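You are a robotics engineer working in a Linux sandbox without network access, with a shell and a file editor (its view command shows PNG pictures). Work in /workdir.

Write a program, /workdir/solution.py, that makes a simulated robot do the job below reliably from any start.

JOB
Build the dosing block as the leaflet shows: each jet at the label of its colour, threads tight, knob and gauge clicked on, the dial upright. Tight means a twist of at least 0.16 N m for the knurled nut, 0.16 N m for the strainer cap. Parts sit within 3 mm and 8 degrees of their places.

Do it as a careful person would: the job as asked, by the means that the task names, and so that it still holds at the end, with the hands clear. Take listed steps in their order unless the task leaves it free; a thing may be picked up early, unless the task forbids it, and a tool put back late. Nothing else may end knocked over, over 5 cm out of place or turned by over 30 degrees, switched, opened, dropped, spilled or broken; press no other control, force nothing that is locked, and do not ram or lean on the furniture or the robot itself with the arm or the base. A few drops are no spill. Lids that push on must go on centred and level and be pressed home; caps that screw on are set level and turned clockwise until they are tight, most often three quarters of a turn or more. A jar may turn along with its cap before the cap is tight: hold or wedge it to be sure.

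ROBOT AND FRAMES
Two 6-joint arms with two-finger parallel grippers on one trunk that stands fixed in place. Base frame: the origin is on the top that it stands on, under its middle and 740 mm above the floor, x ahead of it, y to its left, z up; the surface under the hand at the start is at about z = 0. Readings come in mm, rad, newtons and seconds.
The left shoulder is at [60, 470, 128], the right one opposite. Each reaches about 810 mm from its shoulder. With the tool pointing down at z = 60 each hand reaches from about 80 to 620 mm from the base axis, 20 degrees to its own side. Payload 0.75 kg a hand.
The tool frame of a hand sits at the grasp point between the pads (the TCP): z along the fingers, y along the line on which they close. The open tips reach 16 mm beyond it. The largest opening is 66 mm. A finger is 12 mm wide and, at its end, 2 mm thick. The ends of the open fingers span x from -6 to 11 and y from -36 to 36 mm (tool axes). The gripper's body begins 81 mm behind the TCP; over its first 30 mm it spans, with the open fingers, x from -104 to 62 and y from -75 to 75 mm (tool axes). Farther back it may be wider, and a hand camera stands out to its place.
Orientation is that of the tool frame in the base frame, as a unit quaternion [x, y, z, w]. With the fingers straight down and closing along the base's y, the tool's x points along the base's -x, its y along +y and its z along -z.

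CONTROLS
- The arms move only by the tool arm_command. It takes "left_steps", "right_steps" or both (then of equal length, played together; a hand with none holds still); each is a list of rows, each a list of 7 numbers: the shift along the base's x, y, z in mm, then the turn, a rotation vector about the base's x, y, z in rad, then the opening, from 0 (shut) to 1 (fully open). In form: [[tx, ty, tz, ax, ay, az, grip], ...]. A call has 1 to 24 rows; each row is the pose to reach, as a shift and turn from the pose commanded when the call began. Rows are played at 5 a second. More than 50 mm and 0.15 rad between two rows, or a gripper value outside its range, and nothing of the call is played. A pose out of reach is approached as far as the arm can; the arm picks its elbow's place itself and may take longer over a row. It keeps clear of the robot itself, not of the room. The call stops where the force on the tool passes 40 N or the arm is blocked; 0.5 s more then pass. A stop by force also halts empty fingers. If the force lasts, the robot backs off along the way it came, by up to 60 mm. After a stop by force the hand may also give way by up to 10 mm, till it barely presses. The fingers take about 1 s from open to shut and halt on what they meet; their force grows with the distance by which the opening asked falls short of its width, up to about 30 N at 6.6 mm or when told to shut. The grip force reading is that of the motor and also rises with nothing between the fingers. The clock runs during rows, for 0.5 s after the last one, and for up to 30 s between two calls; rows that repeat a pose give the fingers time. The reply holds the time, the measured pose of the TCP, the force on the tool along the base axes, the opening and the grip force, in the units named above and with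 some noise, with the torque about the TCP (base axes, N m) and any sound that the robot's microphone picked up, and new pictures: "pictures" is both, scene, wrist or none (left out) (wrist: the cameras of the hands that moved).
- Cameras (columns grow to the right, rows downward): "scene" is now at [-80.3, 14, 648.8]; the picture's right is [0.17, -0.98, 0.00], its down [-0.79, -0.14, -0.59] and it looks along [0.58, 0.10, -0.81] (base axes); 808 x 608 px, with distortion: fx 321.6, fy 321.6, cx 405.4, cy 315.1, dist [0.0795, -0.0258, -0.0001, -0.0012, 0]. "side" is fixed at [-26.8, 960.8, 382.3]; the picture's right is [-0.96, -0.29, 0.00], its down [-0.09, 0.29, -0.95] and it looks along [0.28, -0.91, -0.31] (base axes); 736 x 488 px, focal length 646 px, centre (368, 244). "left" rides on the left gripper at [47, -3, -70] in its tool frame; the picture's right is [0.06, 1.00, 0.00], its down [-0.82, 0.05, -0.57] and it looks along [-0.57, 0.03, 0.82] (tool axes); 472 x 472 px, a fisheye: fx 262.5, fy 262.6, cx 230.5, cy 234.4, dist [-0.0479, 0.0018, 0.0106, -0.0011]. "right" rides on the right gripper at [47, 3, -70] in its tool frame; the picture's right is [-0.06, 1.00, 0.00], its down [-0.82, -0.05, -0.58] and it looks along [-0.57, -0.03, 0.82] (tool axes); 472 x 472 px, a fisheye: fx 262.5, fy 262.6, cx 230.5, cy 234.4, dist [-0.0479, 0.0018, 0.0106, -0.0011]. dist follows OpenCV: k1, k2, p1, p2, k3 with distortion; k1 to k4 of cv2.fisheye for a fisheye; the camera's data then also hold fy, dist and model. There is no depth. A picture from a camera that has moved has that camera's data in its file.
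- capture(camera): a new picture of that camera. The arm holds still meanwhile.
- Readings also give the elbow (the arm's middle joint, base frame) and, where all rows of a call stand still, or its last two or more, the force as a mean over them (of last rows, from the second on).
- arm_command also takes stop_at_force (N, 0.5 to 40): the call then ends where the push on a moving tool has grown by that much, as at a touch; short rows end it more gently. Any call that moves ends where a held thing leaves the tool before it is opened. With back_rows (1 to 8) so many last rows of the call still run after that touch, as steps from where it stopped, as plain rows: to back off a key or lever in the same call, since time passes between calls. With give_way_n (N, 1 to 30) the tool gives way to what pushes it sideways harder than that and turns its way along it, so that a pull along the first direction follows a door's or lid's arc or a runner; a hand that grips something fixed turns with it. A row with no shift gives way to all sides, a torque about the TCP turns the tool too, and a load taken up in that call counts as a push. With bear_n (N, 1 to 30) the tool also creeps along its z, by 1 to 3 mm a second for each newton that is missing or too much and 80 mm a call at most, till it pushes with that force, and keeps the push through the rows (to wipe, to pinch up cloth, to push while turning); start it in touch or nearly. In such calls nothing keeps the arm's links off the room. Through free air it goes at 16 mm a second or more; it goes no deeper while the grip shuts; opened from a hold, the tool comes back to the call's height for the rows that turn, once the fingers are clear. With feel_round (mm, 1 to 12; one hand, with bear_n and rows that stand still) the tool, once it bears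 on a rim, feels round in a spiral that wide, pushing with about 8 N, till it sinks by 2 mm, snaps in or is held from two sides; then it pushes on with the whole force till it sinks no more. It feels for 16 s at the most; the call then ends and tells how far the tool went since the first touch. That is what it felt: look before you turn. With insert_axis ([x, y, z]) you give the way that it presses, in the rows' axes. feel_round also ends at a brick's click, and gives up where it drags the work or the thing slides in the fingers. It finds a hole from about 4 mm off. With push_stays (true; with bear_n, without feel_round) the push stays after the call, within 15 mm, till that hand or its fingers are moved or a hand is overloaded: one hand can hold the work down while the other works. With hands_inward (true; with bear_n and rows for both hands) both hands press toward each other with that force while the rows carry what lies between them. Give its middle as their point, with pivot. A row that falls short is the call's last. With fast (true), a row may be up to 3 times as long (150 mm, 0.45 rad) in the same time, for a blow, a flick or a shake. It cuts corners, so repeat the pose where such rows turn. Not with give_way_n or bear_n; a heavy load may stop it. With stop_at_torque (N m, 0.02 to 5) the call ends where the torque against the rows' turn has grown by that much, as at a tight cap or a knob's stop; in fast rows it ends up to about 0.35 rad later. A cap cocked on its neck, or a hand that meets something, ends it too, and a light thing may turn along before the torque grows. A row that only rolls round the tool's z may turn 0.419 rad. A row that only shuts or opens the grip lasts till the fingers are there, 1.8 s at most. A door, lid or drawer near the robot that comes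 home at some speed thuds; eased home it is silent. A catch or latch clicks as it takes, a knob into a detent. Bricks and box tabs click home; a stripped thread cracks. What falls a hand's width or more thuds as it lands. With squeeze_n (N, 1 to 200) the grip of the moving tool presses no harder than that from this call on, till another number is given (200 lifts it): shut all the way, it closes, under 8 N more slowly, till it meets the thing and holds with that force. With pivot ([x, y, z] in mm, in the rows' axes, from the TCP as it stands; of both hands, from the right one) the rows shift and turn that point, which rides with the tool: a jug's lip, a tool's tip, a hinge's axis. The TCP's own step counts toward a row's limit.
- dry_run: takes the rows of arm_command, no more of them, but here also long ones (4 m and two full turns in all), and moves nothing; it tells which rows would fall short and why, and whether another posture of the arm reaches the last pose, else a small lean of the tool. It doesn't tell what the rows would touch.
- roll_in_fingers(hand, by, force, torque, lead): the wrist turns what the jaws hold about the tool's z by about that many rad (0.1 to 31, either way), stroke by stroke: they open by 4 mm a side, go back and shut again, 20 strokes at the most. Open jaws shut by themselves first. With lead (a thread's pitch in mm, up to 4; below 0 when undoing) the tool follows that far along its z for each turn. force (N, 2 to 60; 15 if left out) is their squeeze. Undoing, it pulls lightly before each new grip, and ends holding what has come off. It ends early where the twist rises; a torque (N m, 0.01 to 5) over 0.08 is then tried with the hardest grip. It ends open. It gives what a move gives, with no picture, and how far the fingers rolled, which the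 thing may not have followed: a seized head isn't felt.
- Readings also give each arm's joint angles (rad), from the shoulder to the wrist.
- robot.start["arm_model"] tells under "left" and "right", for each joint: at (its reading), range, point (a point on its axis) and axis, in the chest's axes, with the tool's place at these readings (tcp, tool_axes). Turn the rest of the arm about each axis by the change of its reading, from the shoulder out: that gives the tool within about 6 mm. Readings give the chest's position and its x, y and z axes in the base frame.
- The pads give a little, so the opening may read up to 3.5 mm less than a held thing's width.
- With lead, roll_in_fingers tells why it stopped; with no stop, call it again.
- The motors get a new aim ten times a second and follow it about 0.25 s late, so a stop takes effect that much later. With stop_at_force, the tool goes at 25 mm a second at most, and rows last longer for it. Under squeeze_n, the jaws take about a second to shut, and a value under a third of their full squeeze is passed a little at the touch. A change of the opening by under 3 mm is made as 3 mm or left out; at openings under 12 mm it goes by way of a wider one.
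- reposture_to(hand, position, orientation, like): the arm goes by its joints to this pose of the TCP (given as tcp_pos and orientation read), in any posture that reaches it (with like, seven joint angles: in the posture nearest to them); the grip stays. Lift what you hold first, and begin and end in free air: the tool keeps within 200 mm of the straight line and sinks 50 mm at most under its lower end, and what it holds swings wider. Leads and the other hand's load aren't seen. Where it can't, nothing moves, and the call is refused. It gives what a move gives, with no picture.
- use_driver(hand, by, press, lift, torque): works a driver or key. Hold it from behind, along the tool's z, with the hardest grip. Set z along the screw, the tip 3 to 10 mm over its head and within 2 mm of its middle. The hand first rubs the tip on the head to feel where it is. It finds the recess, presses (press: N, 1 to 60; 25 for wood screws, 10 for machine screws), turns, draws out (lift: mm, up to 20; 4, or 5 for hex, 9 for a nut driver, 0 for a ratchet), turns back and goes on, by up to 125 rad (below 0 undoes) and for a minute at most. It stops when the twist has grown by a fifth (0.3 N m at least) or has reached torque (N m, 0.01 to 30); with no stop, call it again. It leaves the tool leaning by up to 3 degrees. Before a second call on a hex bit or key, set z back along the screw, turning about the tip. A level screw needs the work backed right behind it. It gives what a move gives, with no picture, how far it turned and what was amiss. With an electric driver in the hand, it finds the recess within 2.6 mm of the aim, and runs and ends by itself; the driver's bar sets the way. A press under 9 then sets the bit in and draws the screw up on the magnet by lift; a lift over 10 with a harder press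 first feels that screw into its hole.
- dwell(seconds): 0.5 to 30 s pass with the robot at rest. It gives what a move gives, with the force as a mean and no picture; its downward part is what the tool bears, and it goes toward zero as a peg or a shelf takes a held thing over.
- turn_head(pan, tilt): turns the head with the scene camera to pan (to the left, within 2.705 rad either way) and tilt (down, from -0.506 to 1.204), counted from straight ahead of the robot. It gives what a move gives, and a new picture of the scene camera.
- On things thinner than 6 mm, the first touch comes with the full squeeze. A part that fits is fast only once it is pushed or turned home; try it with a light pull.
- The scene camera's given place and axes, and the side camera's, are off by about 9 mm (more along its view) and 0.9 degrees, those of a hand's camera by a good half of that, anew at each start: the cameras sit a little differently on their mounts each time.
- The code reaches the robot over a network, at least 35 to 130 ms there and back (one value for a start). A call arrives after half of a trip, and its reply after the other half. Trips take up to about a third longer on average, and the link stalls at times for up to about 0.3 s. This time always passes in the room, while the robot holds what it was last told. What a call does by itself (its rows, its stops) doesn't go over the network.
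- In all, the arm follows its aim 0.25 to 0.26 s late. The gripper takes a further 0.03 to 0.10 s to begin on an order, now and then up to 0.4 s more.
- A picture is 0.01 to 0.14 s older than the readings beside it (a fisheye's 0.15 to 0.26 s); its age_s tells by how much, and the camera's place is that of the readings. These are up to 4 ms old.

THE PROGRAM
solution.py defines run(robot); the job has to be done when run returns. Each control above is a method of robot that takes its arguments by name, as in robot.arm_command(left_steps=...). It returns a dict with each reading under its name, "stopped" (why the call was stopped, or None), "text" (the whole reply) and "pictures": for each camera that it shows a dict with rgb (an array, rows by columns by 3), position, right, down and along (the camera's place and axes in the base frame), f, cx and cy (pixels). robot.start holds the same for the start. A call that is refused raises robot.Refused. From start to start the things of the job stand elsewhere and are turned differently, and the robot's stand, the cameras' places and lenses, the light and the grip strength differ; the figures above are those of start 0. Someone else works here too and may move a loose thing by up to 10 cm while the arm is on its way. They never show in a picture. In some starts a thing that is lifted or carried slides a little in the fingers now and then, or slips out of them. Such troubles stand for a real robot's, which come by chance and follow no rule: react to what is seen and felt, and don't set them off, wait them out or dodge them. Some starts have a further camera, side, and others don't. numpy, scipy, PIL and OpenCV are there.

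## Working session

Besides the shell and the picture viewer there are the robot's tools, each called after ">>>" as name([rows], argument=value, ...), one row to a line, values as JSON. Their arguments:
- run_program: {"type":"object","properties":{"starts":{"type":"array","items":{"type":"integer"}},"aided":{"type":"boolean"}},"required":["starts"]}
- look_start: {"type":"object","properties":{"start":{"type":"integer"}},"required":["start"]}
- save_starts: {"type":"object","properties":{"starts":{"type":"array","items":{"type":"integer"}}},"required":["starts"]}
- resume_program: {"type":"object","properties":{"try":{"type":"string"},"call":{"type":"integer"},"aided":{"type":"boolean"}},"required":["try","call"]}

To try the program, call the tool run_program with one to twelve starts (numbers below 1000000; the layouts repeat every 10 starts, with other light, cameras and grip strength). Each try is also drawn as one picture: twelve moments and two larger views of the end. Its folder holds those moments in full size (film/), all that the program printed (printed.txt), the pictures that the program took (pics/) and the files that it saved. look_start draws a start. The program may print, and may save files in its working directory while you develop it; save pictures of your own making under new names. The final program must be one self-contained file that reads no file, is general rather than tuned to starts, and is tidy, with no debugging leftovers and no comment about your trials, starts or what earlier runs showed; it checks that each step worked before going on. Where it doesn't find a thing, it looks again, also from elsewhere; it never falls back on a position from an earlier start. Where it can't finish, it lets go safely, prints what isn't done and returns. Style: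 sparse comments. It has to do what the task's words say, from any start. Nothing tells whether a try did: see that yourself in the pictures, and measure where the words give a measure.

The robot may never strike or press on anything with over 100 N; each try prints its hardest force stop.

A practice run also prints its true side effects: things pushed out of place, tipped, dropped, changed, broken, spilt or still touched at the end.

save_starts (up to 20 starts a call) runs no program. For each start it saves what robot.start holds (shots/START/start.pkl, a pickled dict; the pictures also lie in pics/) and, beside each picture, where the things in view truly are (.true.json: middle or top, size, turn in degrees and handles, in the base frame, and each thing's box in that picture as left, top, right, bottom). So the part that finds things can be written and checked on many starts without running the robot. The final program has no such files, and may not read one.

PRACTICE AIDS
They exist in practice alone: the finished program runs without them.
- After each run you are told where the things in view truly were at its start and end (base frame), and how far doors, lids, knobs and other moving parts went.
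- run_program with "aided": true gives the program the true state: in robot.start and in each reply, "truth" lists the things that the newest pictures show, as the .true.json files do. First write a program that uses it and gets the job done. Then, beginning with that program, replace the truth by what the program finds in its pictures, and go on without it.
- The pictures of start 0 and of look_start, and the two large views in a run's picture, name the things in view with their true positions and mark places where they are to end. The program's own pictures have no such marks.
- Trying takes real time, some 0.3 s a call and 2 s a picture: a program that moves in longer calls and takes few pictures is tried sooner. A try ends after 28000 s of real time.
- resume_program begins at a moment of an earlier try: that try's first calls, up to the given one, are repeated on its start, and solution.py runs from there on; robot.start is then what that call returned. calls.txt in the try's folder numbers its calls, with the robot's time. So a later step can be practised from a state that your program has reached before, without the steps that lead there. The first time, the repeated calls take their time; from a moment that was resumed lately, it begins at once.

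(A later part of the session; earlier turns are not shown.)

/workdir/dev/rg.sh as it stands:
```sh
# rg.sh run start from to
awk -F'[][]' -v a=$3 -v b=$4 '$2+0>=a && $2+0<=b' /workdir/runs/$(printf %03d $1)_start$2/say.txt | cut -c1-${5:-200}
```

```bash
cd /workdir/dev; cat xt.py; cat dbg.py; cat build.py
```

```text
SAVE=True
LOUD=1
NAMES=globals().get('NAMES',['gauge']*5)
def work(self):
    self.persist(self.prepare,4); b=self.bench
    rng=np.random.default_rng(int(abs(b.block.pose.p[0])*1000))
    names=NAMES(rng) if callable(NAMES) else NAMES
    for name in names:
        step=[s for s in self.steps if name in s.kind.name][0]; fitter=self.fitter_for(step)
        def get(attempt):
            for o in self.hands: o.liking=1.3*((attempt+1)%3-1)
            if fitter.load and attempt%2==0 and attempt: fitter.put_down(fitter)
            self.fetch(fitter,step)
            if step.kind is GAUGE and self.spin_for(fitter,step,fitter.load.pose)[1] is None:
                fitter.put_down(fitter); raise Trouble('regrip')
            fitter.rise(120); fitter.see_load()
            if fitter.load.score<0.45 or askew(fitter.load.pose)>0.2: fitter.put_down(fitter); raise Trouble('shifted')
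        state={'n':0}; pick0=Hand.pick
        def pick(h,thing,tool):
            pick0(h,thing,tool); Hand.pick=pick0
            far=rng.random()<0.25
            p=h.pose.up(rng.uniform(0,60))
            if far:
                h.rise(CRUISE); goal=b.block.pose.p if h is fitter else np.array([200,0,0]); t=rng.uniform(0.3,1)
                p=Pose([*((1-t)*h.pose.p+t*goal)[:2],CRUISE],h.pose.R)
            for _ in range(20):
                t=Pose(p.p,rot(heading(rng.uniform(0,6.3))*rng.uniform(0.1,0.7))@p.R)
                if h.solve(t) is not None and b.clearance(t,66)>15: h.move(t); break
            state['n']=NCALL[0]; print('DROP',thing.kind.name,h.pose.p.round())
            h.set_gap(66); h.set_gap(0); self.recover(); checkpoint(self)
            import dataclasses
            for t in b.loose:
                if t.kind is step.kind: t.kind=dataclasses.replace(t.kind); HIDE.append((step.kind,t))
            raise Trouble('slipped')
        Hand.pick=pick
        try:
            self.persist(get,4); print('RECOVERED',name,NCALL[0]-state['n']); fitter.put_down(fitter)
        except Trouble:
            print('LOST',name); self.persist(self.withdraw,3)
            if name=='gauge': break
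        Hand.pick=pick0
        for k,t in HIDE: t.kind=k
        HIDE.clear()
    self.persist(self.withdraw,3)
Job.work=work
HIDE=[]
_detect=detect
def detect(view,kind,centre,half,floor,allowed,fallen=False):
    ok=lambda p: not any(k is kind and apart(t.middle,p)<kind.radius+4 for k,t in HIDE)
    return [t for t in _detect(view,kind,centre,half,floor,lambda p:allowed(p) and ok(p),fallen) if ok(t.middle)]


# ---- debugging
import pickle, time, traceback, zlib
np.set_printoptions(suppress=True, linewidth=220, precision=2)
LOG = []
NCALL = [0]
def say(*a):
    if isinstance(a[0], str) and len(a[0]) - len(a[0].lstrip()) > globals().get("LOUD", 0): return
    with open("say.txt", "a") as f: _print(f"[{NCALL[0]}]", *[np.round(x, 2) if isinstance(x, (float, np.ndarray)) else x for x in a], file=f)
import builtins; _print = builtins.print
def print(*a): _print(f"[{NCALL[0]}]", *a); say("PRINT", *a)
class Spy:
    def __init__(s, robot): s._r = robot; s.start = robot.start; s.Refused = robot.Refused; s.keep("start", {}, robot.start)
    def keep(s, name, k, r):
        r2 = dict(r); r2["pictures"] = {n: dict(p, rgb=cv2.imencode(".png", p["rgb"])[1]) for n, p in (r.get("pictures") or {}).items()}
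        LOG.append(dict(r2, call=name, args=k, n=NCALL[0]))
    def __getattr__(s, name):
        def f(**k):
            r = getattr(s._r, name)(**k); NCALL[0] += 1; s.keep(name, k, r)
            if r.get("stopped"): say("STOPPED", r["stopped"])
            if "out of reach" in r.get("text", ""): say("SHORT")
            return r
        return f
def remember(**k): LOG[-1].update({n: copy.deepcopy(v) for n, v in k.items()})
def plain(x):
    if isinstance(x, Pose): return ("Pose", x.p, x.R)
    if isinstance(x, dict): return {k: plain(v) for k, v in x.items()}
    if isinstance(x, (list, tuple)): return [plain(v) for v in x]
    return x
_look = Arm.look
def look(self):
    v = _look(self); remember(side=self.side, cam=v.pose, tool=self.pose, mount=self.mount, gain=self.gain, errors=self.errors); return v
Arm.look = look
class Freezer(pickle.Pickler):
    def persistent_id(s, o):
        if isinstance(o, type) and o.__module__ == Pose.__module__: return ("class", o.__name__)
        if isinstance(o, Kind): return ("kind", o.name)
        if isinstance(o, Step): return ("step", [x is o for x in s.job.steps].index(True), s.job.block.colours)
        if isinstance(o, Spy): return ("robot",)
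        if isinstance(o, dict) and "text" in o and "pictures" in o: return ("reply",)
class Thawer(pickle.Unpickler):
    def persistent_load(s, p):
        if p[0] == "class": return globals()[p[1]]
        if p[0] == "kind": return [k for k in KINDS if k.name == p[1]][0]
        if p[0] == "step":
            s.steps = s.steps or plan(p[2]); return s.steps[p[1]]
        return s.robot if p[0] == "robot" else s.robot.start
def checkpoint(job):
    if not globals().get("SAVE"): return
    with open(f"state_{NCALL[0]}.pkl", "wb") as f:
        p = Freezer(f); p.job = job; p.dump(job)
    say("checkpoint", len(job.bench.done))
def restore(robot, path):
    t = Thawer(open(path, "rb")); t.robot, t.steps = robot, None; job = t.load(); job.steps = t.steps or plan(job.block.colours)
    NCALL[0] = int(path.split("_")[-1][:-4]); return job
_run = run
def run(robot):
    t = time.time()
    try: _run(Spy(robot))
    except Exception: print(traceback.format_exc())
    pickle.dump(plain(LOG), open("log.pkl", "wb")); print("calls", NCALL[0], "real", round(time.time() - t), "cpu", round(time.process_time()), "sim", LOG[-1].get("time_s"))
import sys,re,glob
# build.py [final|debug] [extra files...]
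mode=sys.argv[1]; src=''.join(open(f).read() for f in sorted(glob.glob('/workdir/dev/p[0-9]_*.py')))
if mode=='final':
    src=''.join(l for l in src.splitlines(True) if not l.rstrip().endswith('#D'))
    open('/workdir/solution.py','w').write(src)
else:
    lib=src+'\nnp.set_printoptions(suppress=True,linewidth=220,precision=2)\ndef say(*a):\n    if VERBOSE: print(*[np.round(x,2) if isinstance(x,(float,np.ndarray)) else x for x in a])\nVERBOSE=True\ndef remember(**k): pass\n'
    open('/workdir/dev/lib.py','w').write(lib)
    if mode=='debug':
        extra=[open(f).read() for f in sys.argv[2:]]
        open('/workdir/solution.py','w').write(src+'\n\n'+'\n'.join(extra)+open('/workdir/dev/dbg.py').read())
print(len(src.splitlines()),'lines')
```

```bash
cd /workdir/dev; cat > xn.py <<'E'
NAMES=lambda rng:[str(n) for n in rng.permutation(['valve',str(rng.choice(['red','green','blue'])),'tail','nut','mesh','cap','knob'])]
E
python build.py debug xn.py xt.py
```

```text
1857 lines
```

>>> run_program(starts=[60,61,62,63,64,65,68,69], aided=true)

```text
start 60: the program ran to its end; ended at 1707 s after 1050 calls; force stops 0; side effects: dose nut2 on the floor; picture: runs/034_start60/film.png
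truly, at the start (base frame, mm): dosing block middle [315.0, 105.0, 30.0], turned -166.0 degrees; check valve middle [405.0, 417.0, 17.0], turned -90.0 degrees; green jet middle [330.0, 293.0, 13.0], turned -90.0 degrees; hose tail middle [223.0, 487.0, 22.0], turned 121.0 degrees; check valve middle [405.0, 355.0, 17.0], turned -90.0 degrees; blue jet middle [292.0, 442.0, 13.0], turned 66.0 degrees; hose tail middle [161.0, 328.0, 22.0], turned 124.0 degrees; check valve middle [405.0, 293.0, 17.0], turned -90.0 degrees; red jet middle [318.0, 372.0, 13.0], turned 178.0 degrees; hose tail middle [170.0, 262.0, 22.0], turned 39.0 degrees; mesh strainer middle [330.0, -115.0, 24.0], turned -90.0 degrees; knurled nut middle [405.0, -107.0, 23.0], turned -90.0 degrees; knurled nut middle [405.0, -175.0, 23.0], turned -90.0 degrees; knurled nut middle [405.0, -243.0, 23.0], turned -90.0 degrees; strainer cap middle [337.0, -205.0, 26.0], turned -4.0 degrees; flow knob middle [227.0, -142.0, 15.0], turned 34.0 degrees
truly, at the end (base frame, mm): dosing block middle [315.0, 106.0, 30.0], turned -166.0 degrees; check valve middle [405.0, 417.0, 17.0], turned -90.0 degrees; green jet middle [329.0, 293.0, 13.0], turned -90.0 degrees; hose tail middle [223.0, 487.0, 22.0], turned 121.0 degrees; check valve middle [116.0, 197.0, 13.0], turned 131.0 degrees; blue jet middle [254.0, 315.0, 13.0], turned -166.0 degrees; hose tail middle [161.0, 328.0, 22.0], turned 124.0 degrees; check valve middle [407.0, 297.0, 17.0], turned -88.0 degrees; red jet middle [317.0, 372.0, 13.0], turned 178.0 degrees; hose tail middle [153.0, 16.0, 22.0], turned 59.0 degrees; mesh strainer middle [160.0, 112.0, 10.0], turned -13.0 degrees; knurled nut middle [405.0, -107.0, 23.0], turned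 -90.0 degrees; knurled nut middle [405.0, -175.0, 23.0], turned -90.0 degrees; knurled nut middle [-333.0, 307.0, -720.0], turned 162.0 degrees; strainer cap middle [152.0, -76.0, 22.0], turned 28.0 degrees; flow knob middle [340.0, -26.0, 11.0], turned 14.0 degrees
[68] DROP strainer cap [ 336. -208.   95.]
[73] attempt 1: slipped
[128] RECOVERED cap 60
[164] DROP mesh strainer [ 331. -115.  114.]
[169] attempt 1: slipped
[231] RECOVERED mesh 67
[267] DROP check valve [352. 221. 188.]
[271] attempt 1: slipped
[326] RECOVERED valve 59
[365] DROP blue jet [276. 437.  82.]
[370] attempt 1: slipped
[433] RECOVERED blue 68
[469] DROP hose tail [262. 170. 195.]
[473] attempt 1: slipped
[710] RECOVERED tail 241
[749] DROP flow knob [ 225. -146.   75.]
[754] attempt 1: slipped
[811] RECOVERED knob 62
[852] DROP knurled nut [220.  10. 199.]
[856] attempt 1: slipped
[896] attempt 2: the fingers missed the knurled nut
[981] attempt 3: no knurled nut is to be found within reach
[1046] attempt 4: the fingers missed the knurled nut
[1046] LOST nut
[1050] calls 1050 real 1283 cpu 325 sim 1707.1

start 61: the program ran to its end; ended at 1485 s after 1176 calls; force stops 0; side effects: none; picture: runs/034_start61/film.png
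truly, at the start (base frame, mm): dosing block middle [376.0, 101.0, 30.0], turned -95.0 degrees; check valve middle [405.0, 417.0, 17.0], turned -90.0 degrees; green jet middle [330.0, 293.0, 13.0], turned -90.0 degrees; hose tail middle [237.0, 403.0, 26.0], turned -178.0 degrees; check valve middle [405.0, 355.0, 17.0], turned -90.0 degrees; blue jet middle [305.0, 441.0, 13.0], turned -155.0 degrees; hose tail middle [283.0, 337.0, 26.0], turned 102.0 degrees; check valve middle [405.0, 293.0, 17.0], turned -90.0 degrees; red jet middle [282.0, 381.0, 13.0], turned 159.0 degrees; hose tail middle [225.0, 318.0, 26.0], turned 86.0 degrees; mesh strainer middle [330.0, -115.0, 24.0], turned -90.0 degrees; knurled nut middle [405.0, -107.0, 23.0], turned -90.0 degrees; knurled nut middle [405.0, -175.0, 23.0], turned -90.0 degrees; knurled nut middle [405.0, -243.0, 23.0], turned -90.0 degrees; strainer cap middle [339.0, -180.0, 26.0], turned -19.0 degrees; flow knob middle [185.0, -113.0, 11.0], turned 101.0 degrees
truly, at the end (base frame, mm): dosing block middle [376.0, 101.0, 30.0], turned -95.0 degrees; check valve middle [73.0, 141.0, 13.0], turned -112.0 degrees; green jet middle [330.0, 293.0, 13.0], turned -90.0 degrees; hose tail middle [109.0, -127.0, 22.0], turned -53.0 degrees; check valve middle [405.0, 355.0, 17.0], turned -90.0 degrees; blue jet middle [305.0, 441.0, 13.0], turned -155.0 degrees; hose tail middle [283.0, 337.0, 26.0], turned 102.0 degrees; check valve middle [405.0, 293.0, 17.0], turned -90.0 degrees; red jet middle [236.0, 113.0, 9.0], turned -13.0 degrees; hose tail middle [225.0, 318.0, 26.0], turned 86.0 degrees; mesh strainer middle [280.0, 102.0, 10.0], turned 25.0 degrees; knurled nut middle [145.0, 79.0, 19.0], turned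 66.0 degrees; knurled nut middle [406.0, -175.0, 23.0], turned -90.0 degrees; knurled nut middle [405.0, -243.0, 23.0], turned -90.0 degrees; strainer cap middle [174.0, 176.0, 22.0], turned -66.0 degrees; flow knob middle [151.0, -45.0, 11.0], turned -26.0 degrees
[69] DROP mesh strainer [ 326. -119.  139.]
[74] attempt 1: slipped
[135] RECOVERED mesh 66
[174] DROP knurled nut [303. -57. 182.]
[178] attempt 1: slipped
[325] RECOVERED nut 151
[362] DROP red jet [274. 373. 111.]
[367] attempt 1: slipped
[462] RECOVERED red 100
[501] DROP strainer cap [ 329. -184.  112.]
[506] attempt 1: slipped
[567] RECOVERED cap 66
[610] DROP flow knob [197. -25. 180.]
[614] attempt 1: slipped
[715] RECOVERED knob 105
[750] DROP check valve [394. 309. 183.]
[754] attempt 1: slipped
[816] RECOVERED valve 66
[854] DROP hose tail [347. 162. 173.]
[858] attempt 1: slipped
[886] attempt 2: the fingers missed the hose tail
[916] attempt 3: the fingers missed the hose tail
[1149] attempt 4: the hose tail cannot be gripped upright
[1149] LOST tail
[1176] calls 1176 real 981 cpu 161 sim 1485.1

start 62: the program ran to its end; ended at 2018 s after 1542 calls; force stops 0; side effects: none; picture: runs/034_start62/film.png
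truly, at the start (base frame, mm): dosing block middle [307.0, 100.0, 30.0], turned -163.0 degrees; check valve middle [405.0, 417.0, 17.0], turned -90.0 degrees; green jet middle [330.0, 293.0, 13.0], turned -90.0 degrees; hose tail middle [300.0, 398.0, 26.0], turned -173.0 degrees; check valve middle [405.0, 355.0, 17.0], turned -90.0 degrees; blue jet middle [276.0, 487.0, 9.0], turned -107.0 degrees; hose tail middle [182.0, 244.0, 22.0], turned -142.0 degrees; check valve middle [405.0, 293.0, 17.0], turned -90.0 degrees; red jet middle [330.0, 355.0, 13.0], turned -90.0 degrees; hose tail middle [167.0, 348.0, 22.0], turned 13.0 degrees; mesh strainer middle [330.0, -115.0, 24.0], turned -90.0 degrees; knurled nut middle [405.0, -107.0, 23.0], turned -90.0 degrees; knurled nut middle [405.0, -175.0, 23.0], turned -90.0 degrees; knurled nut middle [405.0, -243.0, 23.0], turned -90.0 degrees; strainer cap middle [322.0, -202.0, 26.0], turned -104.0 degrees; flow knob middle [259.0, -155.0, 15.0], turned 25.0 degrees
truly, at the end (base frame, mm): dosing block middle [307.0, 100.0, 30.0], turned -163.0 degrees; check valve middle [321.0, 202.0, 12.0], turned 104.0 degrees; green jet middle [330.0, 293.0, 13.0], turned -90.0 degrees; hose tail middle [300.0, 398.0, 26.0], turned -173.0 degrees; check valve middle [405.0, 355.0, 17.0], turned -90.0 degrees; blue jet middle [258.0, 317.0, 13.0], turned 108.0 degrees; hose tail middle [182.0, 244.0, 22.0], turned -142.0 degrees; check valve middle [405.0, 293.0, 17.0], turned -90.0 degrees; red jet middle [330.0, 355.0, 13.0], turned -90.0 degrees; hose tail middle [271.0, 95.0, 42.0], turned -46.0 degrees; mesh strainer middle [149.0, -22.0, 20.0], turned 129.0 degrees; knurled nut middle [405.0, -107.0, 23.0],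 turned -90.0 degrees; knurled nut middle [374.0, -24.0, 19.0], turned -116.0 degrees; knurled nut middle [405.0, -243.0, 23.0], turned -90.0 degrees; strainer cap middle [99.0, 125.0, 22.0], turned -135.0 degrees; flow knob middle [113.0, -92.0, 11.0], turned 9.0 degrees
[74] DROP mesh strainer [ 320. -121.   96.]
[80] attempt 1: slipped
[197] attempt 2: the fingers missed the mesh strainer
[217] attempt 3: the fingers missed the mesh strainer
[280] RECOVERED mesh 206
[320] DROP strainer cap [ 248. -127.  184.]
[324] attempt 1: slipped
[469] RECOVERED cap 149
[506] DROP check valve [356. 240. 183.]
[510] attempt 1: slipped
[532] attempt 2: the fingers missed the check valve
[553] attempt 3: the fingers missed the check valve
[574] attempt 4: the fingers missed the check valve
[574] LOST valve
[591] DROP knurled nut [ 395. -184.   78.]
[596] attempt 1: slipped
[799] attempt 2: the knurled nut cannot be gripped upright
[1034] attempt 3: the knurled nut cannot be gripped upright
[1260] attempt 4: the knurled nut cannot be gripped upright
[1260] LOST nut
[1299] DROP blue jet [282. 483.  98.]
[1304] attempt 1: slipped
[1322] RECOVERED blue 23
[1357] DROP flow knob [ 250. -157.   81.]
[1362] attempt 1: slipped
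[1416] RECOVERED knob 59
[1476] DROP hose tail [297. 128. 181.]
[1480] attempt 1: slipped
[1500] attempt 2: the fingers missed the hose tail
[1518] attempt 3: the fingers missed the hose tail
[1538] attempt 4: the fingers missed the hose tail
[1538] LOST tail
[1542] calls 1542 real 1369 cpu 255 sim 2018.0

start 63: the program ran to its end; ended at 1683 s after 1055 calls; force stops 1, the hardest at 40 N; side effects: none; picture: runs/034_start63/film.png
truly, at the start (base frame, mm): dosing block middle [357.0, 150.0, 30.0], turned -85.0 degrees; check valve middle [405.0, 467.0, 17.0], turned -90.0 degrees; green jet middle [330.0, 343.0, 13.0], turned -90.0 degrees; hose tail middle [278.0, 457.0, 26.0], turned 103.0 degrees; check valve middle [405.0, 405.0, 17.0], turned -90.0 degrees; blue jet middle [330.0, 467.0, 13.0], turned -90.0 degrees; hose tail middle [176.0, 299.0, 22.0], turned 102.0 degrees; check valve middle [405.0, 343.0, 17.0], turned -90.0 degrees; red jet middle [327.0, 426.0, 13.0], turned -134.0 degrees; hose tail middle [287.0, 356.0, 26.0], turned 25.0 degrees; mesh strainer middle [330.0, -65.0, 24.0], turned -90.0 degrees; knurled nut middle [405.0, -57.0, 23.0], turned -90.0 degrees; knurled nut middle [405.0, -125.0, 23.0], turned -90.0 degrees; knurled nut middle [405.0, -193.0, 23.0], turned -90.0 degrees; strainer cap middle [345.0, -254.0, 22.0], turned 130.0 degrees; flow knob middle [173.0, -22.0, 11.0], turned 9.0 degrees
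truly, at the end (base frame, mm): dosing block middle [357.0, 150.0, 30.0], turned -85.0 degrees; check valve middle [50.0, 253.0, 13.0], turned 136.0 degrees; green jet middle [38.0, 154.0, 9.0], turned 112.0 degrees; hose tail middle [211.0, 237.0, 22.0], turned -32.0 degrees; check valve middle [405.0, 405.0, 17.0], turned -90.0 degrees; blue jet middle [330.0, 467.0, 13.0], turned -90.0 degrees; hose tail middle [110.0, 317.0, 10.0], turned 57.0 degrees; check valve middle [405.0, 343.0, 17.0], turned -90.0 degrees; red jet middle [327.0, 426.0, 13.0], turned -134.0 degrees; hose tail middle [124.0, 196.0, 22.0], turned -109.0 degrees; mesh strainer middle [22.0, -81.0, 10.0], turned -57.0 degrees; knurled nut middle [405.0, -57.0, 23.0], turned -90.0 degrees; knurled nut middle [201.0, 26.0, 19.0], turned -49.0 degrees; knurled nut middle [405.0, -193.0, 23.0], turned -90.0 degrees; strainer cap middle [213.0, 142.0, 22.0], turned -60.0 degrees; flow knob middle [141.0, -51.0, 11.0], turned -11.0 degrees
[85] DROP flow knob [174. -34. 116.]
[90] attempt 1: slipped
[115] RECOVERED knob 30
[152] DROP knurled nut [ 408. -133.   98.]
[157] attempt 1: slipped
[208] RECOVERED nut 56
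[246] DROP hose tail [183. 288.  96.]
[251] attempt 1: slipped
[267] attempt 2: the fingers missed the hose tail
[287] attempt 3: the fingers missed the hose tail
[304] attempt 4: the fingers missed the hose tail
[304] LOST tail
[321] DROP strainer cap [ 347. -264.  120.]
[326] attempt 1: slipped
[425] RECOVERED cap 104
[464] DROP green jet [339. 333.  85.]
[469] attempt 1: slipped
[622] RECOVERED green 158
[658] DROP check valve [414. 457.  79.]
[663] attempt 1: slipped
[679] RECOVERED valve 21
[717] DROP mesh strainer [209. -10. 192.]
[721] attempt 1: slipped
[826] attempt 2: no mesh strainer is to be found within reach
[952] attempt 3: no mesh strainer is to be found within reach
[1053] attempt 4: stopped in row 20 (right hand): the force on the tool passed its limit at 40 N (the readings are from after the stop)
[1053] LOST mesh
[1055] calls 1055 real 1346 cpu 376 sim 1683.4

start 64: the program ran to its end; ended at 2321 s after 1981 calls; force stops 0; side effects: none; picture: runs/034_start64/film.png
truly, at the start (base frame, mm): dosing block middle [281.0, 112.0, 30.0], turned -3.0 degrees; check valve middle [405.0, 417.0, 17.0], turned -90.0 degrees; green jet middle [330.0, 293.0, 13.0], turned -90.0 degrees; hose tail middle [240.0, 398.0, 26.0], turned -37.0 degrees; check valve middle [405.0, 355.0, 17.0], turned -90.0 degrees; blue jet middle [316.0, 421.0, 13.0], turned -38.0 degrees; hose tail middle [171.0, 253.0, 22.0], turned 124.0 degrees; check valve middle [405.0, 293.0, 17.0], turned -90.0 degrees; red jet middle [299.0, 330.0, 13.0], turned -50.0 degrees; hose tail middle [180.0, 347.0, 22.0], turned 78.0 degrees; mesh strainer middle [330.0, -115.0, 24.0], turned -90.0 degrees; knurled nut middle [405.0, -107.0, 23.0], turned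 -90.0 degrees; knurled nut middle [405.0, -175.0, 23.0], turned -90.0 degrees; knurled nut middle [405.0, -243.0, 23.0], turned -90.0 degrees; strainer cap middle [345.0, -226.0, 26.0], turned -172.0 degrees; flow knob middle [233.0, -164.0, 15.0], turned -93.0 degrees
truly, at the end (base frame, mm): dosing block middle [281.0, 112.0, 30.0], turned -3.0 degrees; check valve middle [405.0, 417.0, 17.0], turned -90.0 degrees; green jet middle [104.0, 84.0, 9.0], turned 97.0 degrees; hose tail middle [249.0, 467.0, 15.0], turned 36.0 degrees; check valve middle [92.0, 191.0, 13.0], turned 120.0 degrees; blue jet middle [316.0, 421.0, 13.0], turned -38.0 degrees; hose tail middle [171.0, 253.0, 22.0], turned 124.0 degrees; check valve middle [404.0, 294.0, 17.0], turned -83.0 degrees; red jet middle [299.0, 330.0, 13.0], turned -50.0 degrees; hose tail middle [91.0, 154.0, 22.0], turned -12.0 degrees; mesh strainer middle [266.0, -20.0, 20.0], turned -176.0 degrees; knurled nut middle [406.0, -106.0, 23.0], turned -90.0 degrees; knurled nut middle [405.0, -174.0, 23.0], turned -90.0 degrees; knurled nut middle [157.0, -124.0, 19.0], turned 165.0 degrees; strainer cap middle [256.0, -116.0, 26.0], turned 102.0 degrees; flow knob middle [154.0, -21.0, 11.0], turned 46.0 degrees
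[77] DROP hose tail [240. 403. 123.]
[82] attempt 1: slipped
[99] RECOVERED tail 22
[103] LOST tail
[121] DROP flow knob [208. -24. 189.]
[125] attempt 1: slipped
[153] attempt 2: the flow knob does not come down on the table
[270] RECOVERED knob 149
[304] DROP check valve [405. 362. 102.]
[309] attempt 1: slipped
[324] RECOVERED valve 20
[364] DROP knurled nut [ 397. -243.   99.]
[369] attempt 1: slipped
[590] attempt 2: the knurled nut cannot be gripped upright
[830] attempt 3: the knurled nut cannot be gripped upright
[1072] attempt 4: the knurled nut cannot be gripped upright
[1072] LOST nut
[1110] DROP mesh strainer [ 324. -112.  128.]
[1115] attempt 1: slipped
[1170] RECOVERED mesh 60
[1206] DROP strainer cap [ 340. -225.  134.]
[1211] attempt 1: slipped
[1416] attempt 2: the strainer cap cannot be gripped upright
[1629] attempt 3: the strainer cap cannot be gripped upright
[1850] attempt 4: the strainer cap cannot be gripped upright
[1850] LOST cap
[1886] DROP green jet [299. 171. 187.]
[1890] attempt 1: slipped
[1953] RECOVERED green 67
[1981] calls 1981 real 1510 cpu 230 sim 2321.4

start 65: the program ran to its end; ended at 1894 s after 1329 calls; force stops 0; side effects: none; picture: runs/034_start65/film.png
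truly, at the start (base frame, mm): dosing block middle [331.0, 98.0, 30.0], turned -173.0 degrees; check valve middle [404.0, 466.0, 17.0], turned -90.0 degrees; green jet middle [328.0, 343.0, 13.0], turned -90.0 degrees; hose tail middle [254.0, 482.0, 26.0], turned 21.0 degrees; check valve middle [404.0, 404.0, 17.0], turned -91.0 degrees; blue jet middle [330.0, 486.0, 13.0], turned -172.0 degrees; hose tail middle [165.0, 349.0, 22.0], turned 52.0 degrees; check valve middle [403.0, 342.0, 17.0], turned -91.0 degrees; red jet middle [292.0, 398.0, 13.0], turned 37.0 degrees; hose tail middle [248.0, 400.0, 26.0], turned -24.0 degrees; mesh strainer middle [330.0, -65.0, 24.0], turned -90.0 degrees; knurled nut middle [405.0, -57.0, 23.0], turned -90.0 degrees; knurled nut middle [405.0, -125.0, 23.0], turned -90.0 degrees; knurled nut middle [405.0, -193.0, 23.0], turned -90.0 degrees; strainer cap middle [289.0, -262.0, 22.0], turned 105.0 degrees; flow knob middle [175.0, -97.0, 11.0], turned 57.0 degrees
truly, at the end (base frame, mm): dosing block middle [331.0, 98.0, 30.0], turned -173.0 degrees; check valve middle [400.0, 466.0, 17.0], turned -91.0 degrees; green jet middle [427.0, 349.0, 13.0], turned -45.0 degrees; hose tail middle [251.0, 484.0, 26.0], turned 20.0 degrees; check valve middle [142.0, 120.0, 13.0], turned -108.0 degrees; blue jet middle [327.0, 487.0, 13.0], turned -173.0 degrees; hose tail middle [165.0, 349.0, 22.0], turned 52.0 degrees; check valve middle [398.0, 342.0, 17.0], turned -91.0 degrees; red jet middle [287.0, 400.0, 13.0], turned 36.0 degrees; hose tail middle [339.0, 240.0, 22.0], turned -151.0 degrees; mesh strainer middle [154.0, 7.0, 20.0], turned 74.0 degrees; knurled nut middle [67.0, 164.0, 19.0], turned -8.0 degrees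; knurled nut middle [405.0, -125.0, 23.0], turned -90.0 degrees; knurled nut middle [405.0, -193.0, 23.0], turned -90.0 degrees; strainer cap middle [616.0, -241.0, 19.0], turned 10.0 degrees; flow knob middle [256.0, -70.0, 15.0], turned -8.0 degrees
[70] DROP mesh strainer [335. -62. 125.]
[76] attempt 1: slipped
[130] RECOVERED mesh 60
[174] DROP green jet [333. 338.  80.]
[179] attempt 1: slipped
[200] attempt 2: the fingers missed the green jet
[221] attempt 3: the fingers missed the green jet
[244] attempt 4: the fingers missed the green jet
[244] LOST green
[262] DROP strainer cap [ 286. -261.  109.]
[267] attempt 1: slipped
[326] attempt 2: no strainer cap is to be found within reach
[344] attempt 3: stopped in row 6 (right hand): the arm was blocked (hand on something outside)
[393] attempt 4: no strainer cap is to be found within reach
[393] LOST cap
[407] DROP check valve [404. 401. 102.]
[412] attempt 1: slipped
[513] RECOVERED valve 106
[550] DROP knurled nut [298. -32. 164.]
[555] attempt 1: slipped
[832] attempt 2: the knurled nut cannot be gripped upright
[870] RECOVERED nut 320
[908] DROP hose tail [244. 398. 111.]
[913] attempt 1: slipped
[1129] attempt 2: the hose tail does not come down on the table
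[1138] attempt 3: the hose tail does not come down on the table
[1148] attempt 4: the hose tail does not come down on the table
[1148] LOST tail
[1157] attempt 1: the hose tail does not come down on the table
[1168] attempt 2: the hose tail does not come down on the table
[1209] DROP flow knob [ 173. -104.   83.]
[1214] attempt 1: slipped
[1305] RECOVERED knob 96
[1329] calls 1329 real 1442 cpu 329 sim 1893.5

start 68: the program ran to its end; ended at 2815 s after 2355 calls; force stops 0; side effects: none; picture: runs/034_start68/film.png
truly, at the start (base frame, mm): dosing block middle [346.0, 94.0, 30.0], turned -94.0 degrees; check valve middle [405.0, 417.0, 17.0], turned -90.0 degrees; green jet middle [330.0, 293.0, 13.0], turned -90.0 degrees; hose tail middle [226.0, 473.0, 22.0], turned 104.0 degrees; check valve middle [405.0, 355.0, 17.0], turned -90.0 degrees; blue jet middle [281.0, 494.0, 9.0], turned 56.0 degrees; hose tail middle [165.0, 293.0, 22.0], turned -27.0 degrees; check valve middle [405.0, 293.0, 17.0], turned -90.0 degrees; red jet middle [277.0, 402.0, 13.0], turned -84.0 degrees; hose tail middle [191.0, 343.0, 22.0], turned 73.0 degrees; mesh strainer middle [330.0, -115.0, 24.0], turned -90.0 degrees; knurled nut middle [405.0, -107.0, 23.0], turned -90.0 degrees; knurled nut middle [405.0, -175.0, 23.0], turned -90.0 degrees; knurled nut middle [405.0, -243.0, 23.0], turned -90.0 degrees; strainer cap middle [93.0, -224.0, 22.0], turned 78.0 degrees; flow knob middle [179.0, -109.0, 11.0], turned 154.0 degrees
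truly, at the end (base frame, mm): dosing block middle [346.0, 94.0, 30.0], turned -94.0 degrees; check valve middle [405.0, 417.0, 17.0], turned -90.0 degrees; green jet middle [330.0, 293.0, 13.0], turned -90.0 degrees; hose tail middle [226.0, 473.0, 22.0], turned 104.0 degrees; check valve middle [405.0, 355.0, 17.0], turned -90.0 degrees; blue jet middle [281.0, 494.0, 9.0], turned 56.0 degrees; hose tail middle [165.0, 293.0, 22.0], turned -27.0 degrees; check valve middle [170.0, 118.0, 13.0], turned 139.0 degrees; red jet middle [82.0, 140.0, 9.0], turned -119.0 degrees; hose tail middle [205.0, 209.0, 22.0], turned 4.0 degrees; mesh strainer middle [258.0, -106.0, 24.0], turned -1.0 degrees; knurled nut middle [405.0, -107.0, 23.0], turned -90.0 degrees; knurled nut middle [119.0, -145.0, 19.0], turned -1.0 degrees; knurled nut middle [405.0, -243.0, 23.0], turned -90.0 degrees; strainer cap middle [159.0, -59.0, 22.0], turned 76.0 degrees; flow knob middle [195.0, 28.0, 11.0], turned -136.0 degrees
[71] DROP flow knob [ 181. -113.   85.]
[76] attempt 1: slipped
[363] attempt 2: the flow knob cannot be gripped upright
[403] RECOVERED knob 332
[441] DROP check valve [408. 284. 120.]
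[446] attempt 1: slipped
[506] RECOVERED valve 65
[544] DROP strainer cap [  89. -234.  121.]
[549] attempt 1: slipped
[603] RECOVERED cap 59
[639] DROP red jet [280. 394. 113.]
[644] attempt 1: slipped
[776] RECOVERED red 137
[814] DROP mesh strainer [ 329. -122.   97.]
[819] attempt 1: slipped
[1046] attempt 2: the mesh strainer cannot be gripped upright
[1276] attempt 3: the mesh strainer cannot be gripped upright
[1511] attempt 4: the mesh strainer cannot be gripped upright
[1511] LOST mesh
[1545] DROP knurled nut [ 402. -185.   99.]
[1551] attempt 1: slipped
[1776] attempt 2: the knurled nut cannot be gripped upright
[2021] attempt 3: the knurled nut cannot be gripped upright
[2266] attempt 4: the knurled nut cannot be gripped upright
[2266] LOST nut
[2308] DROP hose tail [338. 124. 177.]
[2312] attempt 1: slipped
[2329] RECOVERED tail 21
[2355] calls 2355 real 1756 cpu 294 sim 2815.3

start 69: the program ran to its end; ended at 1707 s after 1215 calls; force stops 0; side effects: none; picture: runs/034_start69/film.png
truly, at the start (base frame, mm): dosing block middle [301.0, 109.0, 30.0], turned 6.0 degrees; check valve middle [405.0, 417.0, 17.0], turned -90.0 degrees; green jet middle [330.0, 293.0, 13.0], turned -90.0 degrees; hose tail middle [190.0, 461.0, 22.0], turned -71.0 degrees; check valve middle [405.0, 355.0, 17.0], turned -90.0 degrees; blue jet middle [319.0, 450.0, 13.0], turned 54.0 degrees; hose tail middle [173.0, 352.0, 22.0], turned -101.0 degrees; check valve middle [405.0, 293.0, 17.0], turned -90.0 degrees; red jet middle [330.0, 355.0, 13.0], turned -90.0 degrees; hose tail middle [162.0, 304.0, 22.0], turned 169.0 degrees; mesh strainer middle [330.0, -115.0, 24.0], turned -90.0 degrees; knurled nut middle [405.0, -107.0, 23.0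], turned -90.0 degrees; knurled nut middle [405.0, -175.0, 23.0], turned -90.0 degrees; knurled nut middle [405.0, -243.0, 23.0], turned -90.0 degrees; strainer cap middle [110.0, -205.0, 22.0], turned 110.0 degrees; flow knob middle [151.0, -101.0, 11.0], turned 87.0 degrees
truly, at the end (base frame, mm): dosing block middle [301.0, 109.0, 30.0], turned 6.0 degrees; check valve middle [405.0, 417.0, 17.0], turned -90.0 degrees; green jet middle [330.0, 293.0, 13.0], turned -90.0 degrees; hose tail middle [187.0, 565.0, 10.0], turned 46.0 degrees; check valve middle [21.0, 155.0, 13.0], turned 126.0 degrees; blue jet middle [319.0, 450.0, 13.0], turned 54.0 degrees; hose tail middle [173.0, 352.0, 22.0], turned -101.0 degrees; check valve middle [405.0, 293.0, 17.0], turned -90.0 degrees; red jet middle [247.0, 296.0, 13.0], turned 127.0 degrees; hose tail middle [162.0, 304.0, 22.0], turned 169.0 degrees; mesh strainer middle [107.0, 166.0, 20.0], turned 127.0 degrees; knurled nut middle [370.0, -25.0, 19.0], turned -178.0 degrees; knurled nut middle [96.0, -127.0, 19.0], turned 60.0 degrees; knurled nut middle [259.0, -111.0, 23.0], turned 45.0 degrees; strainer cap middle [120.0, 69.0, 22.0], turned 90.0 degrees; flow knob middle [156.0, -51.0, 11.0], turned -8.0 degrees
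[73] DROP strainer cap [ 118. -197.  131.]
[78] attempt 1: slipped
[173] RECOVERED cap 100
[211] DROP knurled nut [ 413. -104.   73.]
[216] attempt 1: slipped
[267] RECOVERED nut 56
[307] DROP flow knob [ 170. -101.   99.]
[312] attempt 1: slipped
[367] RECOVERED knob 60
[403] DROP mesh strainer [ 337. -103.  110.]
[408] attempt 1: slipped
[647] RECOVERED mesh 244
[683] DROP check valve [349. 202. 200.]
[687] attempt 1: slipped
[777] RECOVERED valve 94
[816] DROP red jet [341. 366.  92.]
[821] attempt 1: slipped
[914] RECOVERED red 98
[950] DROP hose tail [202. 470. 124.]
[955] attempt 1: slipped
[1037] attempt 2: no hose tail is to be found within reach
[1125] attempt 3: no hose tail is to be found within reach
[1213] attempt 4: no hose tail is to be found within reach
[1213] LOST tail
[1215] calls 1215 real 1293 cpu 292 sim 1706.8
```

```bash
cd /workdir/dev; bash rg.sh 34 62 591 800 170 | head -70; cat sh3.py
```

```text
[591] PRINT DROP knurled nut [ 395. -184.   78.]
[596] checkpoint 0
[596] PRINT attempt 1: slipped
[599]  observed [('knurled nut', 400, -186, 25, 0.96, 0.0), ('flow knob', 252, -157, 16, 0.69, 0.0)]
[601]  observed [('knurled nut', 400, -186, 27, 0.85, 0.0), ('red jet', 408, -102, 4, 0.63, 0.0)]
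[602] seen knurled nut [ 400.55 -186.49    7.84] 1.07 0.81 0.0
[608] gripped 37.1 [-0.31 -0.27 30.67] short 0.67
[611] spot [392.5 -20.    1. ] [0. 0. 1.] -0.21
[614] held [0.63, 0.58, 0.22, 0.53, 0.65, 0.63, 0.53, 0.55, 0.34] [-1.64 -0.06 30.45] moved [-1.33 -0.06 -0.22 -0.14  1.26  0.  ] axis [ -0.27  -0.14 -57.3 ]
[614]  observed []
[634] put down [393.46 -18.91   1.96] [-0.19 -0.16 57.3 ]
[637]  observed [('knurled nut', 393, -20, 21, 0.93, 0.0)]
[638] seen knurled nut [392.65 -19.85   1.72] 0.44 0.92 0.0
[645] gripped 37.7 [ 0.28  0.34 29.81] short -0.19
[648] spot [392.5 -20.    1. ] [0. 0. 1.] -0.21
[651] held [0.62, 0.62, 0.23, 0.63, 0.61, 0.62, 0.62, 0.4, 0.32] [-0.9  -0.04 30.09] moved [-1.18 -0.04  0.28 -0.15  0.54  0.  ] axis [ -0.22  -0.15 -57.3 ]
[651]  observed []
[665] put down [393.17 -19.82   2.17] [-0.35 -0.49 57.3 ]
[668]  observed [('knurled nut', 392, -21, 21, 0.87, 0.0)]
[669] seen knurled nut [392.34 -20.66   1.65] 0.42 0.88 -0.0
[674] gripped 37.7 [ 2.05  0.66 27.51] short -2.47
[677] spot [392.5 -20.    1. ] [0. 0. 1.] -0.21
[680] held [0.64, 0.58, 0.24, 0.53, 0.61, 0.64, 0.53, 0.43, 0.16] [ 1.14 -0.18 26.67] moved [-0.91 -0.18 -0.84 -0.58  0.54 -0.  ] axis [ -0.59  -0.58 -57.29]
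[680]  observed []
[701] put down [392.99 -20.01   2.31] [-0.16 -0.22 57.3 ]
[704]  observed [('knurled nut', 392, -20, 20, 0.88, 0.0)]
[705] seen knurled nut [392.53 -20.07   1.54] 0.33 0.87 -0.0
[716] gripped 37.7 [ 0.59 -0.58 29.97] short -0.03
[719] spot [392.5 -20.    1. ] [0. 0. 1.] -0.21
[722] held [0.65, 0.61, 0.21, 0.52, 0.68, 0.65, 0.62, 0.61, 0.36] [ 0.37 -0.03 29.93] moved [-0.22 -0.03 -0.03 -0.04  0.37  0.  ] axis [ -0.2   -0.04 -57.3 ]
[722]  observed []
[733] put down [393.05 -18.92   2.03] [-0.16 -0.2  57.3 ]
[736]  observed [('knurled nut', 392, -20, 21, 0.86, 0.0)]
[737] seen knurled nut [392.46 -19.86   1.6 ] 0.28 0.86 0.0
[742] gripped 37.7 [-0.13 -0.17 30.27] short 0.27
[745] spot [392.5 -20.    1. ] [0. 0. 1.] -0.21
[748] held [0.61, 0.59, 0.28, 0.6, 0.63, 0.62, 0.65, 0.51, 0.29] [-0.32 -0.01 28.89] moved [-0.19 -0.01 -1.38 -0.34  0.53  0.  ] axis [ -0.55  -0.34 -57.3 ]
[748]  observed []
[762] put down [393.42 -19.02   1.9 ] [-0.38 -0.34 57.3 ]
[765]  observed [('knurled nut', 393, -20, 21, 0.89, 0.0)]
[766] seen knurled nut [393.06 -19.85   1.74] 0.35 0.88 -0.0
[770] gripped 37.7 [ 0.27  1.6  30.3 ] short 0.31
[773] spot [392.5 -20.    1. ] [0. 0. 1.] -0.2
[776] held [0.7, 0.7, 0.58, 0.7, 0.55, 0.7, 0.64, 0.38, 0.36] [ 0.36  0.03 33.81] moved [ 0.1   0.03  3.51 -0.34  0.78 -0.  ] axis [ -0.02  -0.34 -57.3 ]
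[776]  observed []
[788] put down [393.1  -18.76   1.97] [ 0.04 -0.15 57.3 ]
[791]  observed [('knurled nut', 393, -20, 20, 0.87, 0.0)]
[792] seen knurled nut [392.65 -19.6    1.52] 0.22 0.9 0.0
[798] gripped 37.1 [-0.06  0.65 30.59] short 0.59
[799] PRINT attempt 2: the knurled nut cannot be gripped upright
from lg import *
import lib; lib.VERBOSE=False
ims=[]
for a in sys.argv[2:]:
    st,cs=a.split(':'); L=load(int(sys.argv[1]),f'start{st}')
    for c in cs.split(','):
        r=[r for r in L if r['n']>=int(c) and 'cam' in r][0]; v=view(r)
        th=[Thing([k for k in KINDS if k.name==n][0],p) for n,p in r.get('things',[])]
        im=draw(v,[t.outline(v) for t in th],k=1); cv2.putText(im,f"{st}:{r['n']} {r['side']} {r['tool'].p.round()}",(5,15),0,.5,(255,255,0),1); ims.append(im)
while len(ims)%4: ims.append(ims[0]*0)
cv2.imwrite('/tmp/a.png',np.vstack([np.hstack(ims[i:i+4]) for i in range(0,len(ims),4)])[...,::-1])
```

```bash
cd /workdir/dev; for a in "64 369 600" "64 1211 1420" "68 819 1050" "68 1551 1780" "68 76 403" "65 555 870" "61 858 1149"; do echo "== $a"; bash rg.sh 34 $a 130 | grep -E "spot|seen|gripped|put down|PRINT" | cut -c1-100 | head -14; done
```

```text
== 64 369 600
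[369] PRINT attempt 1: slipped
[375] seen knurled nut [ 394.08 -251.82    5.69] 0.52 0.85 0.0
[382] gripped 37.8 [-0.11 -0.28 30.4 ] short 0.4
[385] spot [ 155. -120.    1.] [0. 0. 1.] -0.41
[406] put down [ 155.92 -119.98    0.45] [-0.15 -0.23 57.3 ]
[410] seen knurled nut [ 155.89 -121.03   -0.18] 0.39 0.78 -0.0
[417] gripped 37.2 [ 0.17 -0.09 30.58] short 0.58
[420] spot [ 155. -120.    1.] [0. 0. 1.] -0.41
[439] put down [ 155.22 -118.51    0.44] [ 0.03 -0.36 57.3 ]
[443] seen knurled nut [ 155.59 -119.23   -0.3 ] 0.17 0.81 0.0
[450] gripped 37.8 [ 0.89  0.23 29.91] short -0.09
[453] spot [ 155. -120.    1.] [0. 0. 1.] -0.41
[473] put down [ 154.59 -120.64    0.6 ] [-0.17  0.05 57.3 ]
[477] seen knurled nut [ 154.35 -121.35   -0.06] 0.57 0.8 -0.0
== 64 1211 1420
[1211] PRINT attempt 1: slipped
[1218] seen strainer cap [ 355.44 -211.85    6.65] 0.43 0.84 0.0
[1224] gripped 36.6 [ 0.85  0.74 33.66] short 0.66
[1227] spot [ 255.  -107.5    1. ] [0. 0. 1.] -0.4
[1244] put down [ 254.28 -107.41    5.55] [-0.13 -0.   57.3 ]
[1248] seen strainer cap [ 254.49 -107.49    5.36] 0.62 0.8 -0.0
[1255] gripped 36.9 [ 0.28 -0.12 33.42] short 0.42
[1258] spot [ 255.  -107.5    1. ] [0. 0. 1.] -0.4
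[1277] put down [ 255.14 -107.11    5.68] [-0.2  -0.13 57.3 ]
[1281] seen strainer cap [ 254.73 -107.41    5.08] 0.3 0.8 -0.0
[1288] gripped 36.6 [ 0.14  1.08 31.69] short -1.31
[1291] spot [ 255.  -107.5    1. ] [0. 0. 1.] -0.4
[1308] put down [ 255.44 -106.14    5.84] [ 0.03 -0.27 57.3 ]
[1312] seen strainer cap [ 254.92 -106.09    5.31] 0.53 0.81 -0.0
== 68 819 1050
[819] PRINT attempt 1: slipped
[826] seen mesh strainer [ 340.6  -134.94   14.39] 91.26 0.76 50.22
[836] gripped 18.4 [-13.42  -0.55  -1.12] short 0.25
[842] spot [ 100.18 -167.5    10.85] [ 0.87  0.5  -0.  ] 0.15
[864] put down [ 100.47 -167.42    8.24] [49.52 28.82  0.11]
[868] seen mesh strainer [  99.13 -167.5     6.31] 91.42 0.6 122.77
[880] gripped 18.4 [-9.39  0.85 24.27] short 4.32
[884] spot [  95.64 -130.66    2.79] [-0.16 -0.09  0.98] -0.24
[906] put down [  95.42 -129.09    0.78] [-8.91 -5.22 56.36]
[911] seen mesh strainer [  98.24 -129.44   -0.31] 4.94 0.87 -0.01
[918] gripped 18.2 [ 1.96 -0.94 37.94] short 0.02
[921] spot [ 255.  -107.5    1. ] [0. 0. 1.] -0.4
[937] put down [ 255.57 -106.16    6.61] [-0.22 -0.32 57.3 ]
[941] seen mesh strainer [ 254.19 -108.39    3.68] 0.76 0.8 0.0
== 68 1551 1780
[1551] PRINT attempt 1: slipped
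[1558] seen knurled nut [ 388.2  -183.79    5.1 ] 0.43 0.8 0.0
[1566] gripped 37.6 [ 0.16  0.28 29.34] short -0.66
[1569] spot [  92.5 -132.5    1. ] [0. 0. 1.] -0.3
[1591] put down [  92.19 -132.35   -0.78] [ 0.12 -0.15 57.3 ]
[1595] seen knurled nut [  92.41 -132.53   -1.57] 0.14 0.84 0.0
[1602] gripped 37.8 [ 0.52  1.74 27.98] short -2.01
[1605] spot [  92.5 -132.5    1. ] [0. 0. 1.] -0.3
[1626] put down [  92.48 -131.89   -0.82] [ 0.   -0.09 57.3 ]
[1630] seen knurled nut [  92.19 -132.05   -1.28] 0.07 0.87 0.0
[1637] gripped 37.2 [ 0.1   0.45 29.7 ] short -0.3
[1640] spot [  92.5 -132.5    1. ] [0. 0. 1.] -0.3
[1661] put down [  92.46 -132.27   -0.95] [-0.1  -0.06 57.3 ]
[1665] seen knurled nut [  92.83 -132.58   -1.79] 0.3 0.79 0.0
== 68 76 403
[76] PRINT attempt 1: slipped
[83] seen flow knob [193.11 -48.26  20.72] 178.69 0.96 -179.98
[95] gripped 32.7 [8.96 0.04 2.47] short -0.23
[98] spot [192.5   7.   17.9] [ 0.  1. -0.] -0.4
[127] put down [193.16   8.2   16.38] [ 0.2  57.3   0.27]
[133] seen flow knob [191.07  27.92  18.85] 90.41 0.7 0.45
[143] gripped 32.7 [-3.28  1.05 12.05] short -0.06
[150] spot [144.57 -48.16   7.67] [-0.2  -0.34  0.92] -1.04
[175] put down [144.94 -48.89   8.7 ] [-10.92 -19.92  52.61]
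[183] seen flow knob [148.17 -50.6   20.52] 179.6 0.92 180.01
[187] seen flow knob [147.97 -50.39  20.21] 179.32 0.97 -179.99
[198] gripped 32.7 [8.96 1.19 2.4 ] short -0.45
[201] spot [192.5   7.   17.9] [ 0.  1. -0.] -0.39
[224] put down [192.13   7.73  16.36] [-0.22 57.3   0.37]
== 65 555 870
[555] PRINT attempt 1: slipped
[565] seen knurled nut [384.61 -82.25  25.57] 92.39 0.65 -24.42
[575] gripped 37.8 [-14.23   0.49  17.92] short -0.39
[578] spot [249.28 -68.01   7.02] [0.3  0.08 0.95] -0.83
[599] put down [249.83 -68.39   8.94] [17.04  4.9  54.49]
[606] seen knurled nut [248.65 -69.7   44.06] 178.5 0.7 179.97
[609] seen knurled nut [249.46 -69.17  43.29] 179.03 0.82 -179.99
[621] gripped 37.5 [15.17  1.16 -7.34] short -0.5
[626] spot [166.56 204.06  20.3 ] [ 0.71  0.71 -0.  ] 0.04
[653] put down [167.02 204.95  20.66] [40.36 40.67  0.36]
[661] seen knurled nut [193.33 231.68  20.11] 91.83 0.67 -47.23
[671] gripped 37.5 [-11.19   0.13  20.25] short 0.45
[674] spot [197.63 221.42   7.02] [-0.27  0.16  0.95] -1.13
[696] put down [197.26 221.19   6.13] [-15.26   9.19  54.46]
== 61 858 1149
[858] PRINT attempt 1: slipped
[869] seen hose tail [377.07 103.99  47.74] 107.1 0.7 3.28
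[886] gripped 24.6 [15.31 -0.38 31.92] short 12.26
[886] PRINT attempt 2: the fingers missed the hose tail
[893] seen hose tail [375.99 103.43  47.57] 108.2 0.66 4.48
[916] gripped 19.5 [-17.3    0.11  27.69] short 5.29
[916] PRINT attempt 3: the fingers missed the hose tail
[922] seen hose tail [370.34 103.7   47.66] 105.38 0.81 1.65
[941] gripped 10.5 [-15.25  -0.28  28.92] short 4.02
[944] spot [  95.68 -129.22    3.71] [-0.15 -0.15  0.98] -0.35
[965] put down [  95.13 -129.59    2.67] [-8.52 -8.97 55.95]
[969] seen hose tail [  96.08 -128.69    0.71] 0.73 0.84 0.0
[975] gripped 10.5 [ 2.52 -0.23 33.24] short 0.23
[978] spot [  92.5 -132.5    1. ] [0. 0. 1.] -0.38
```

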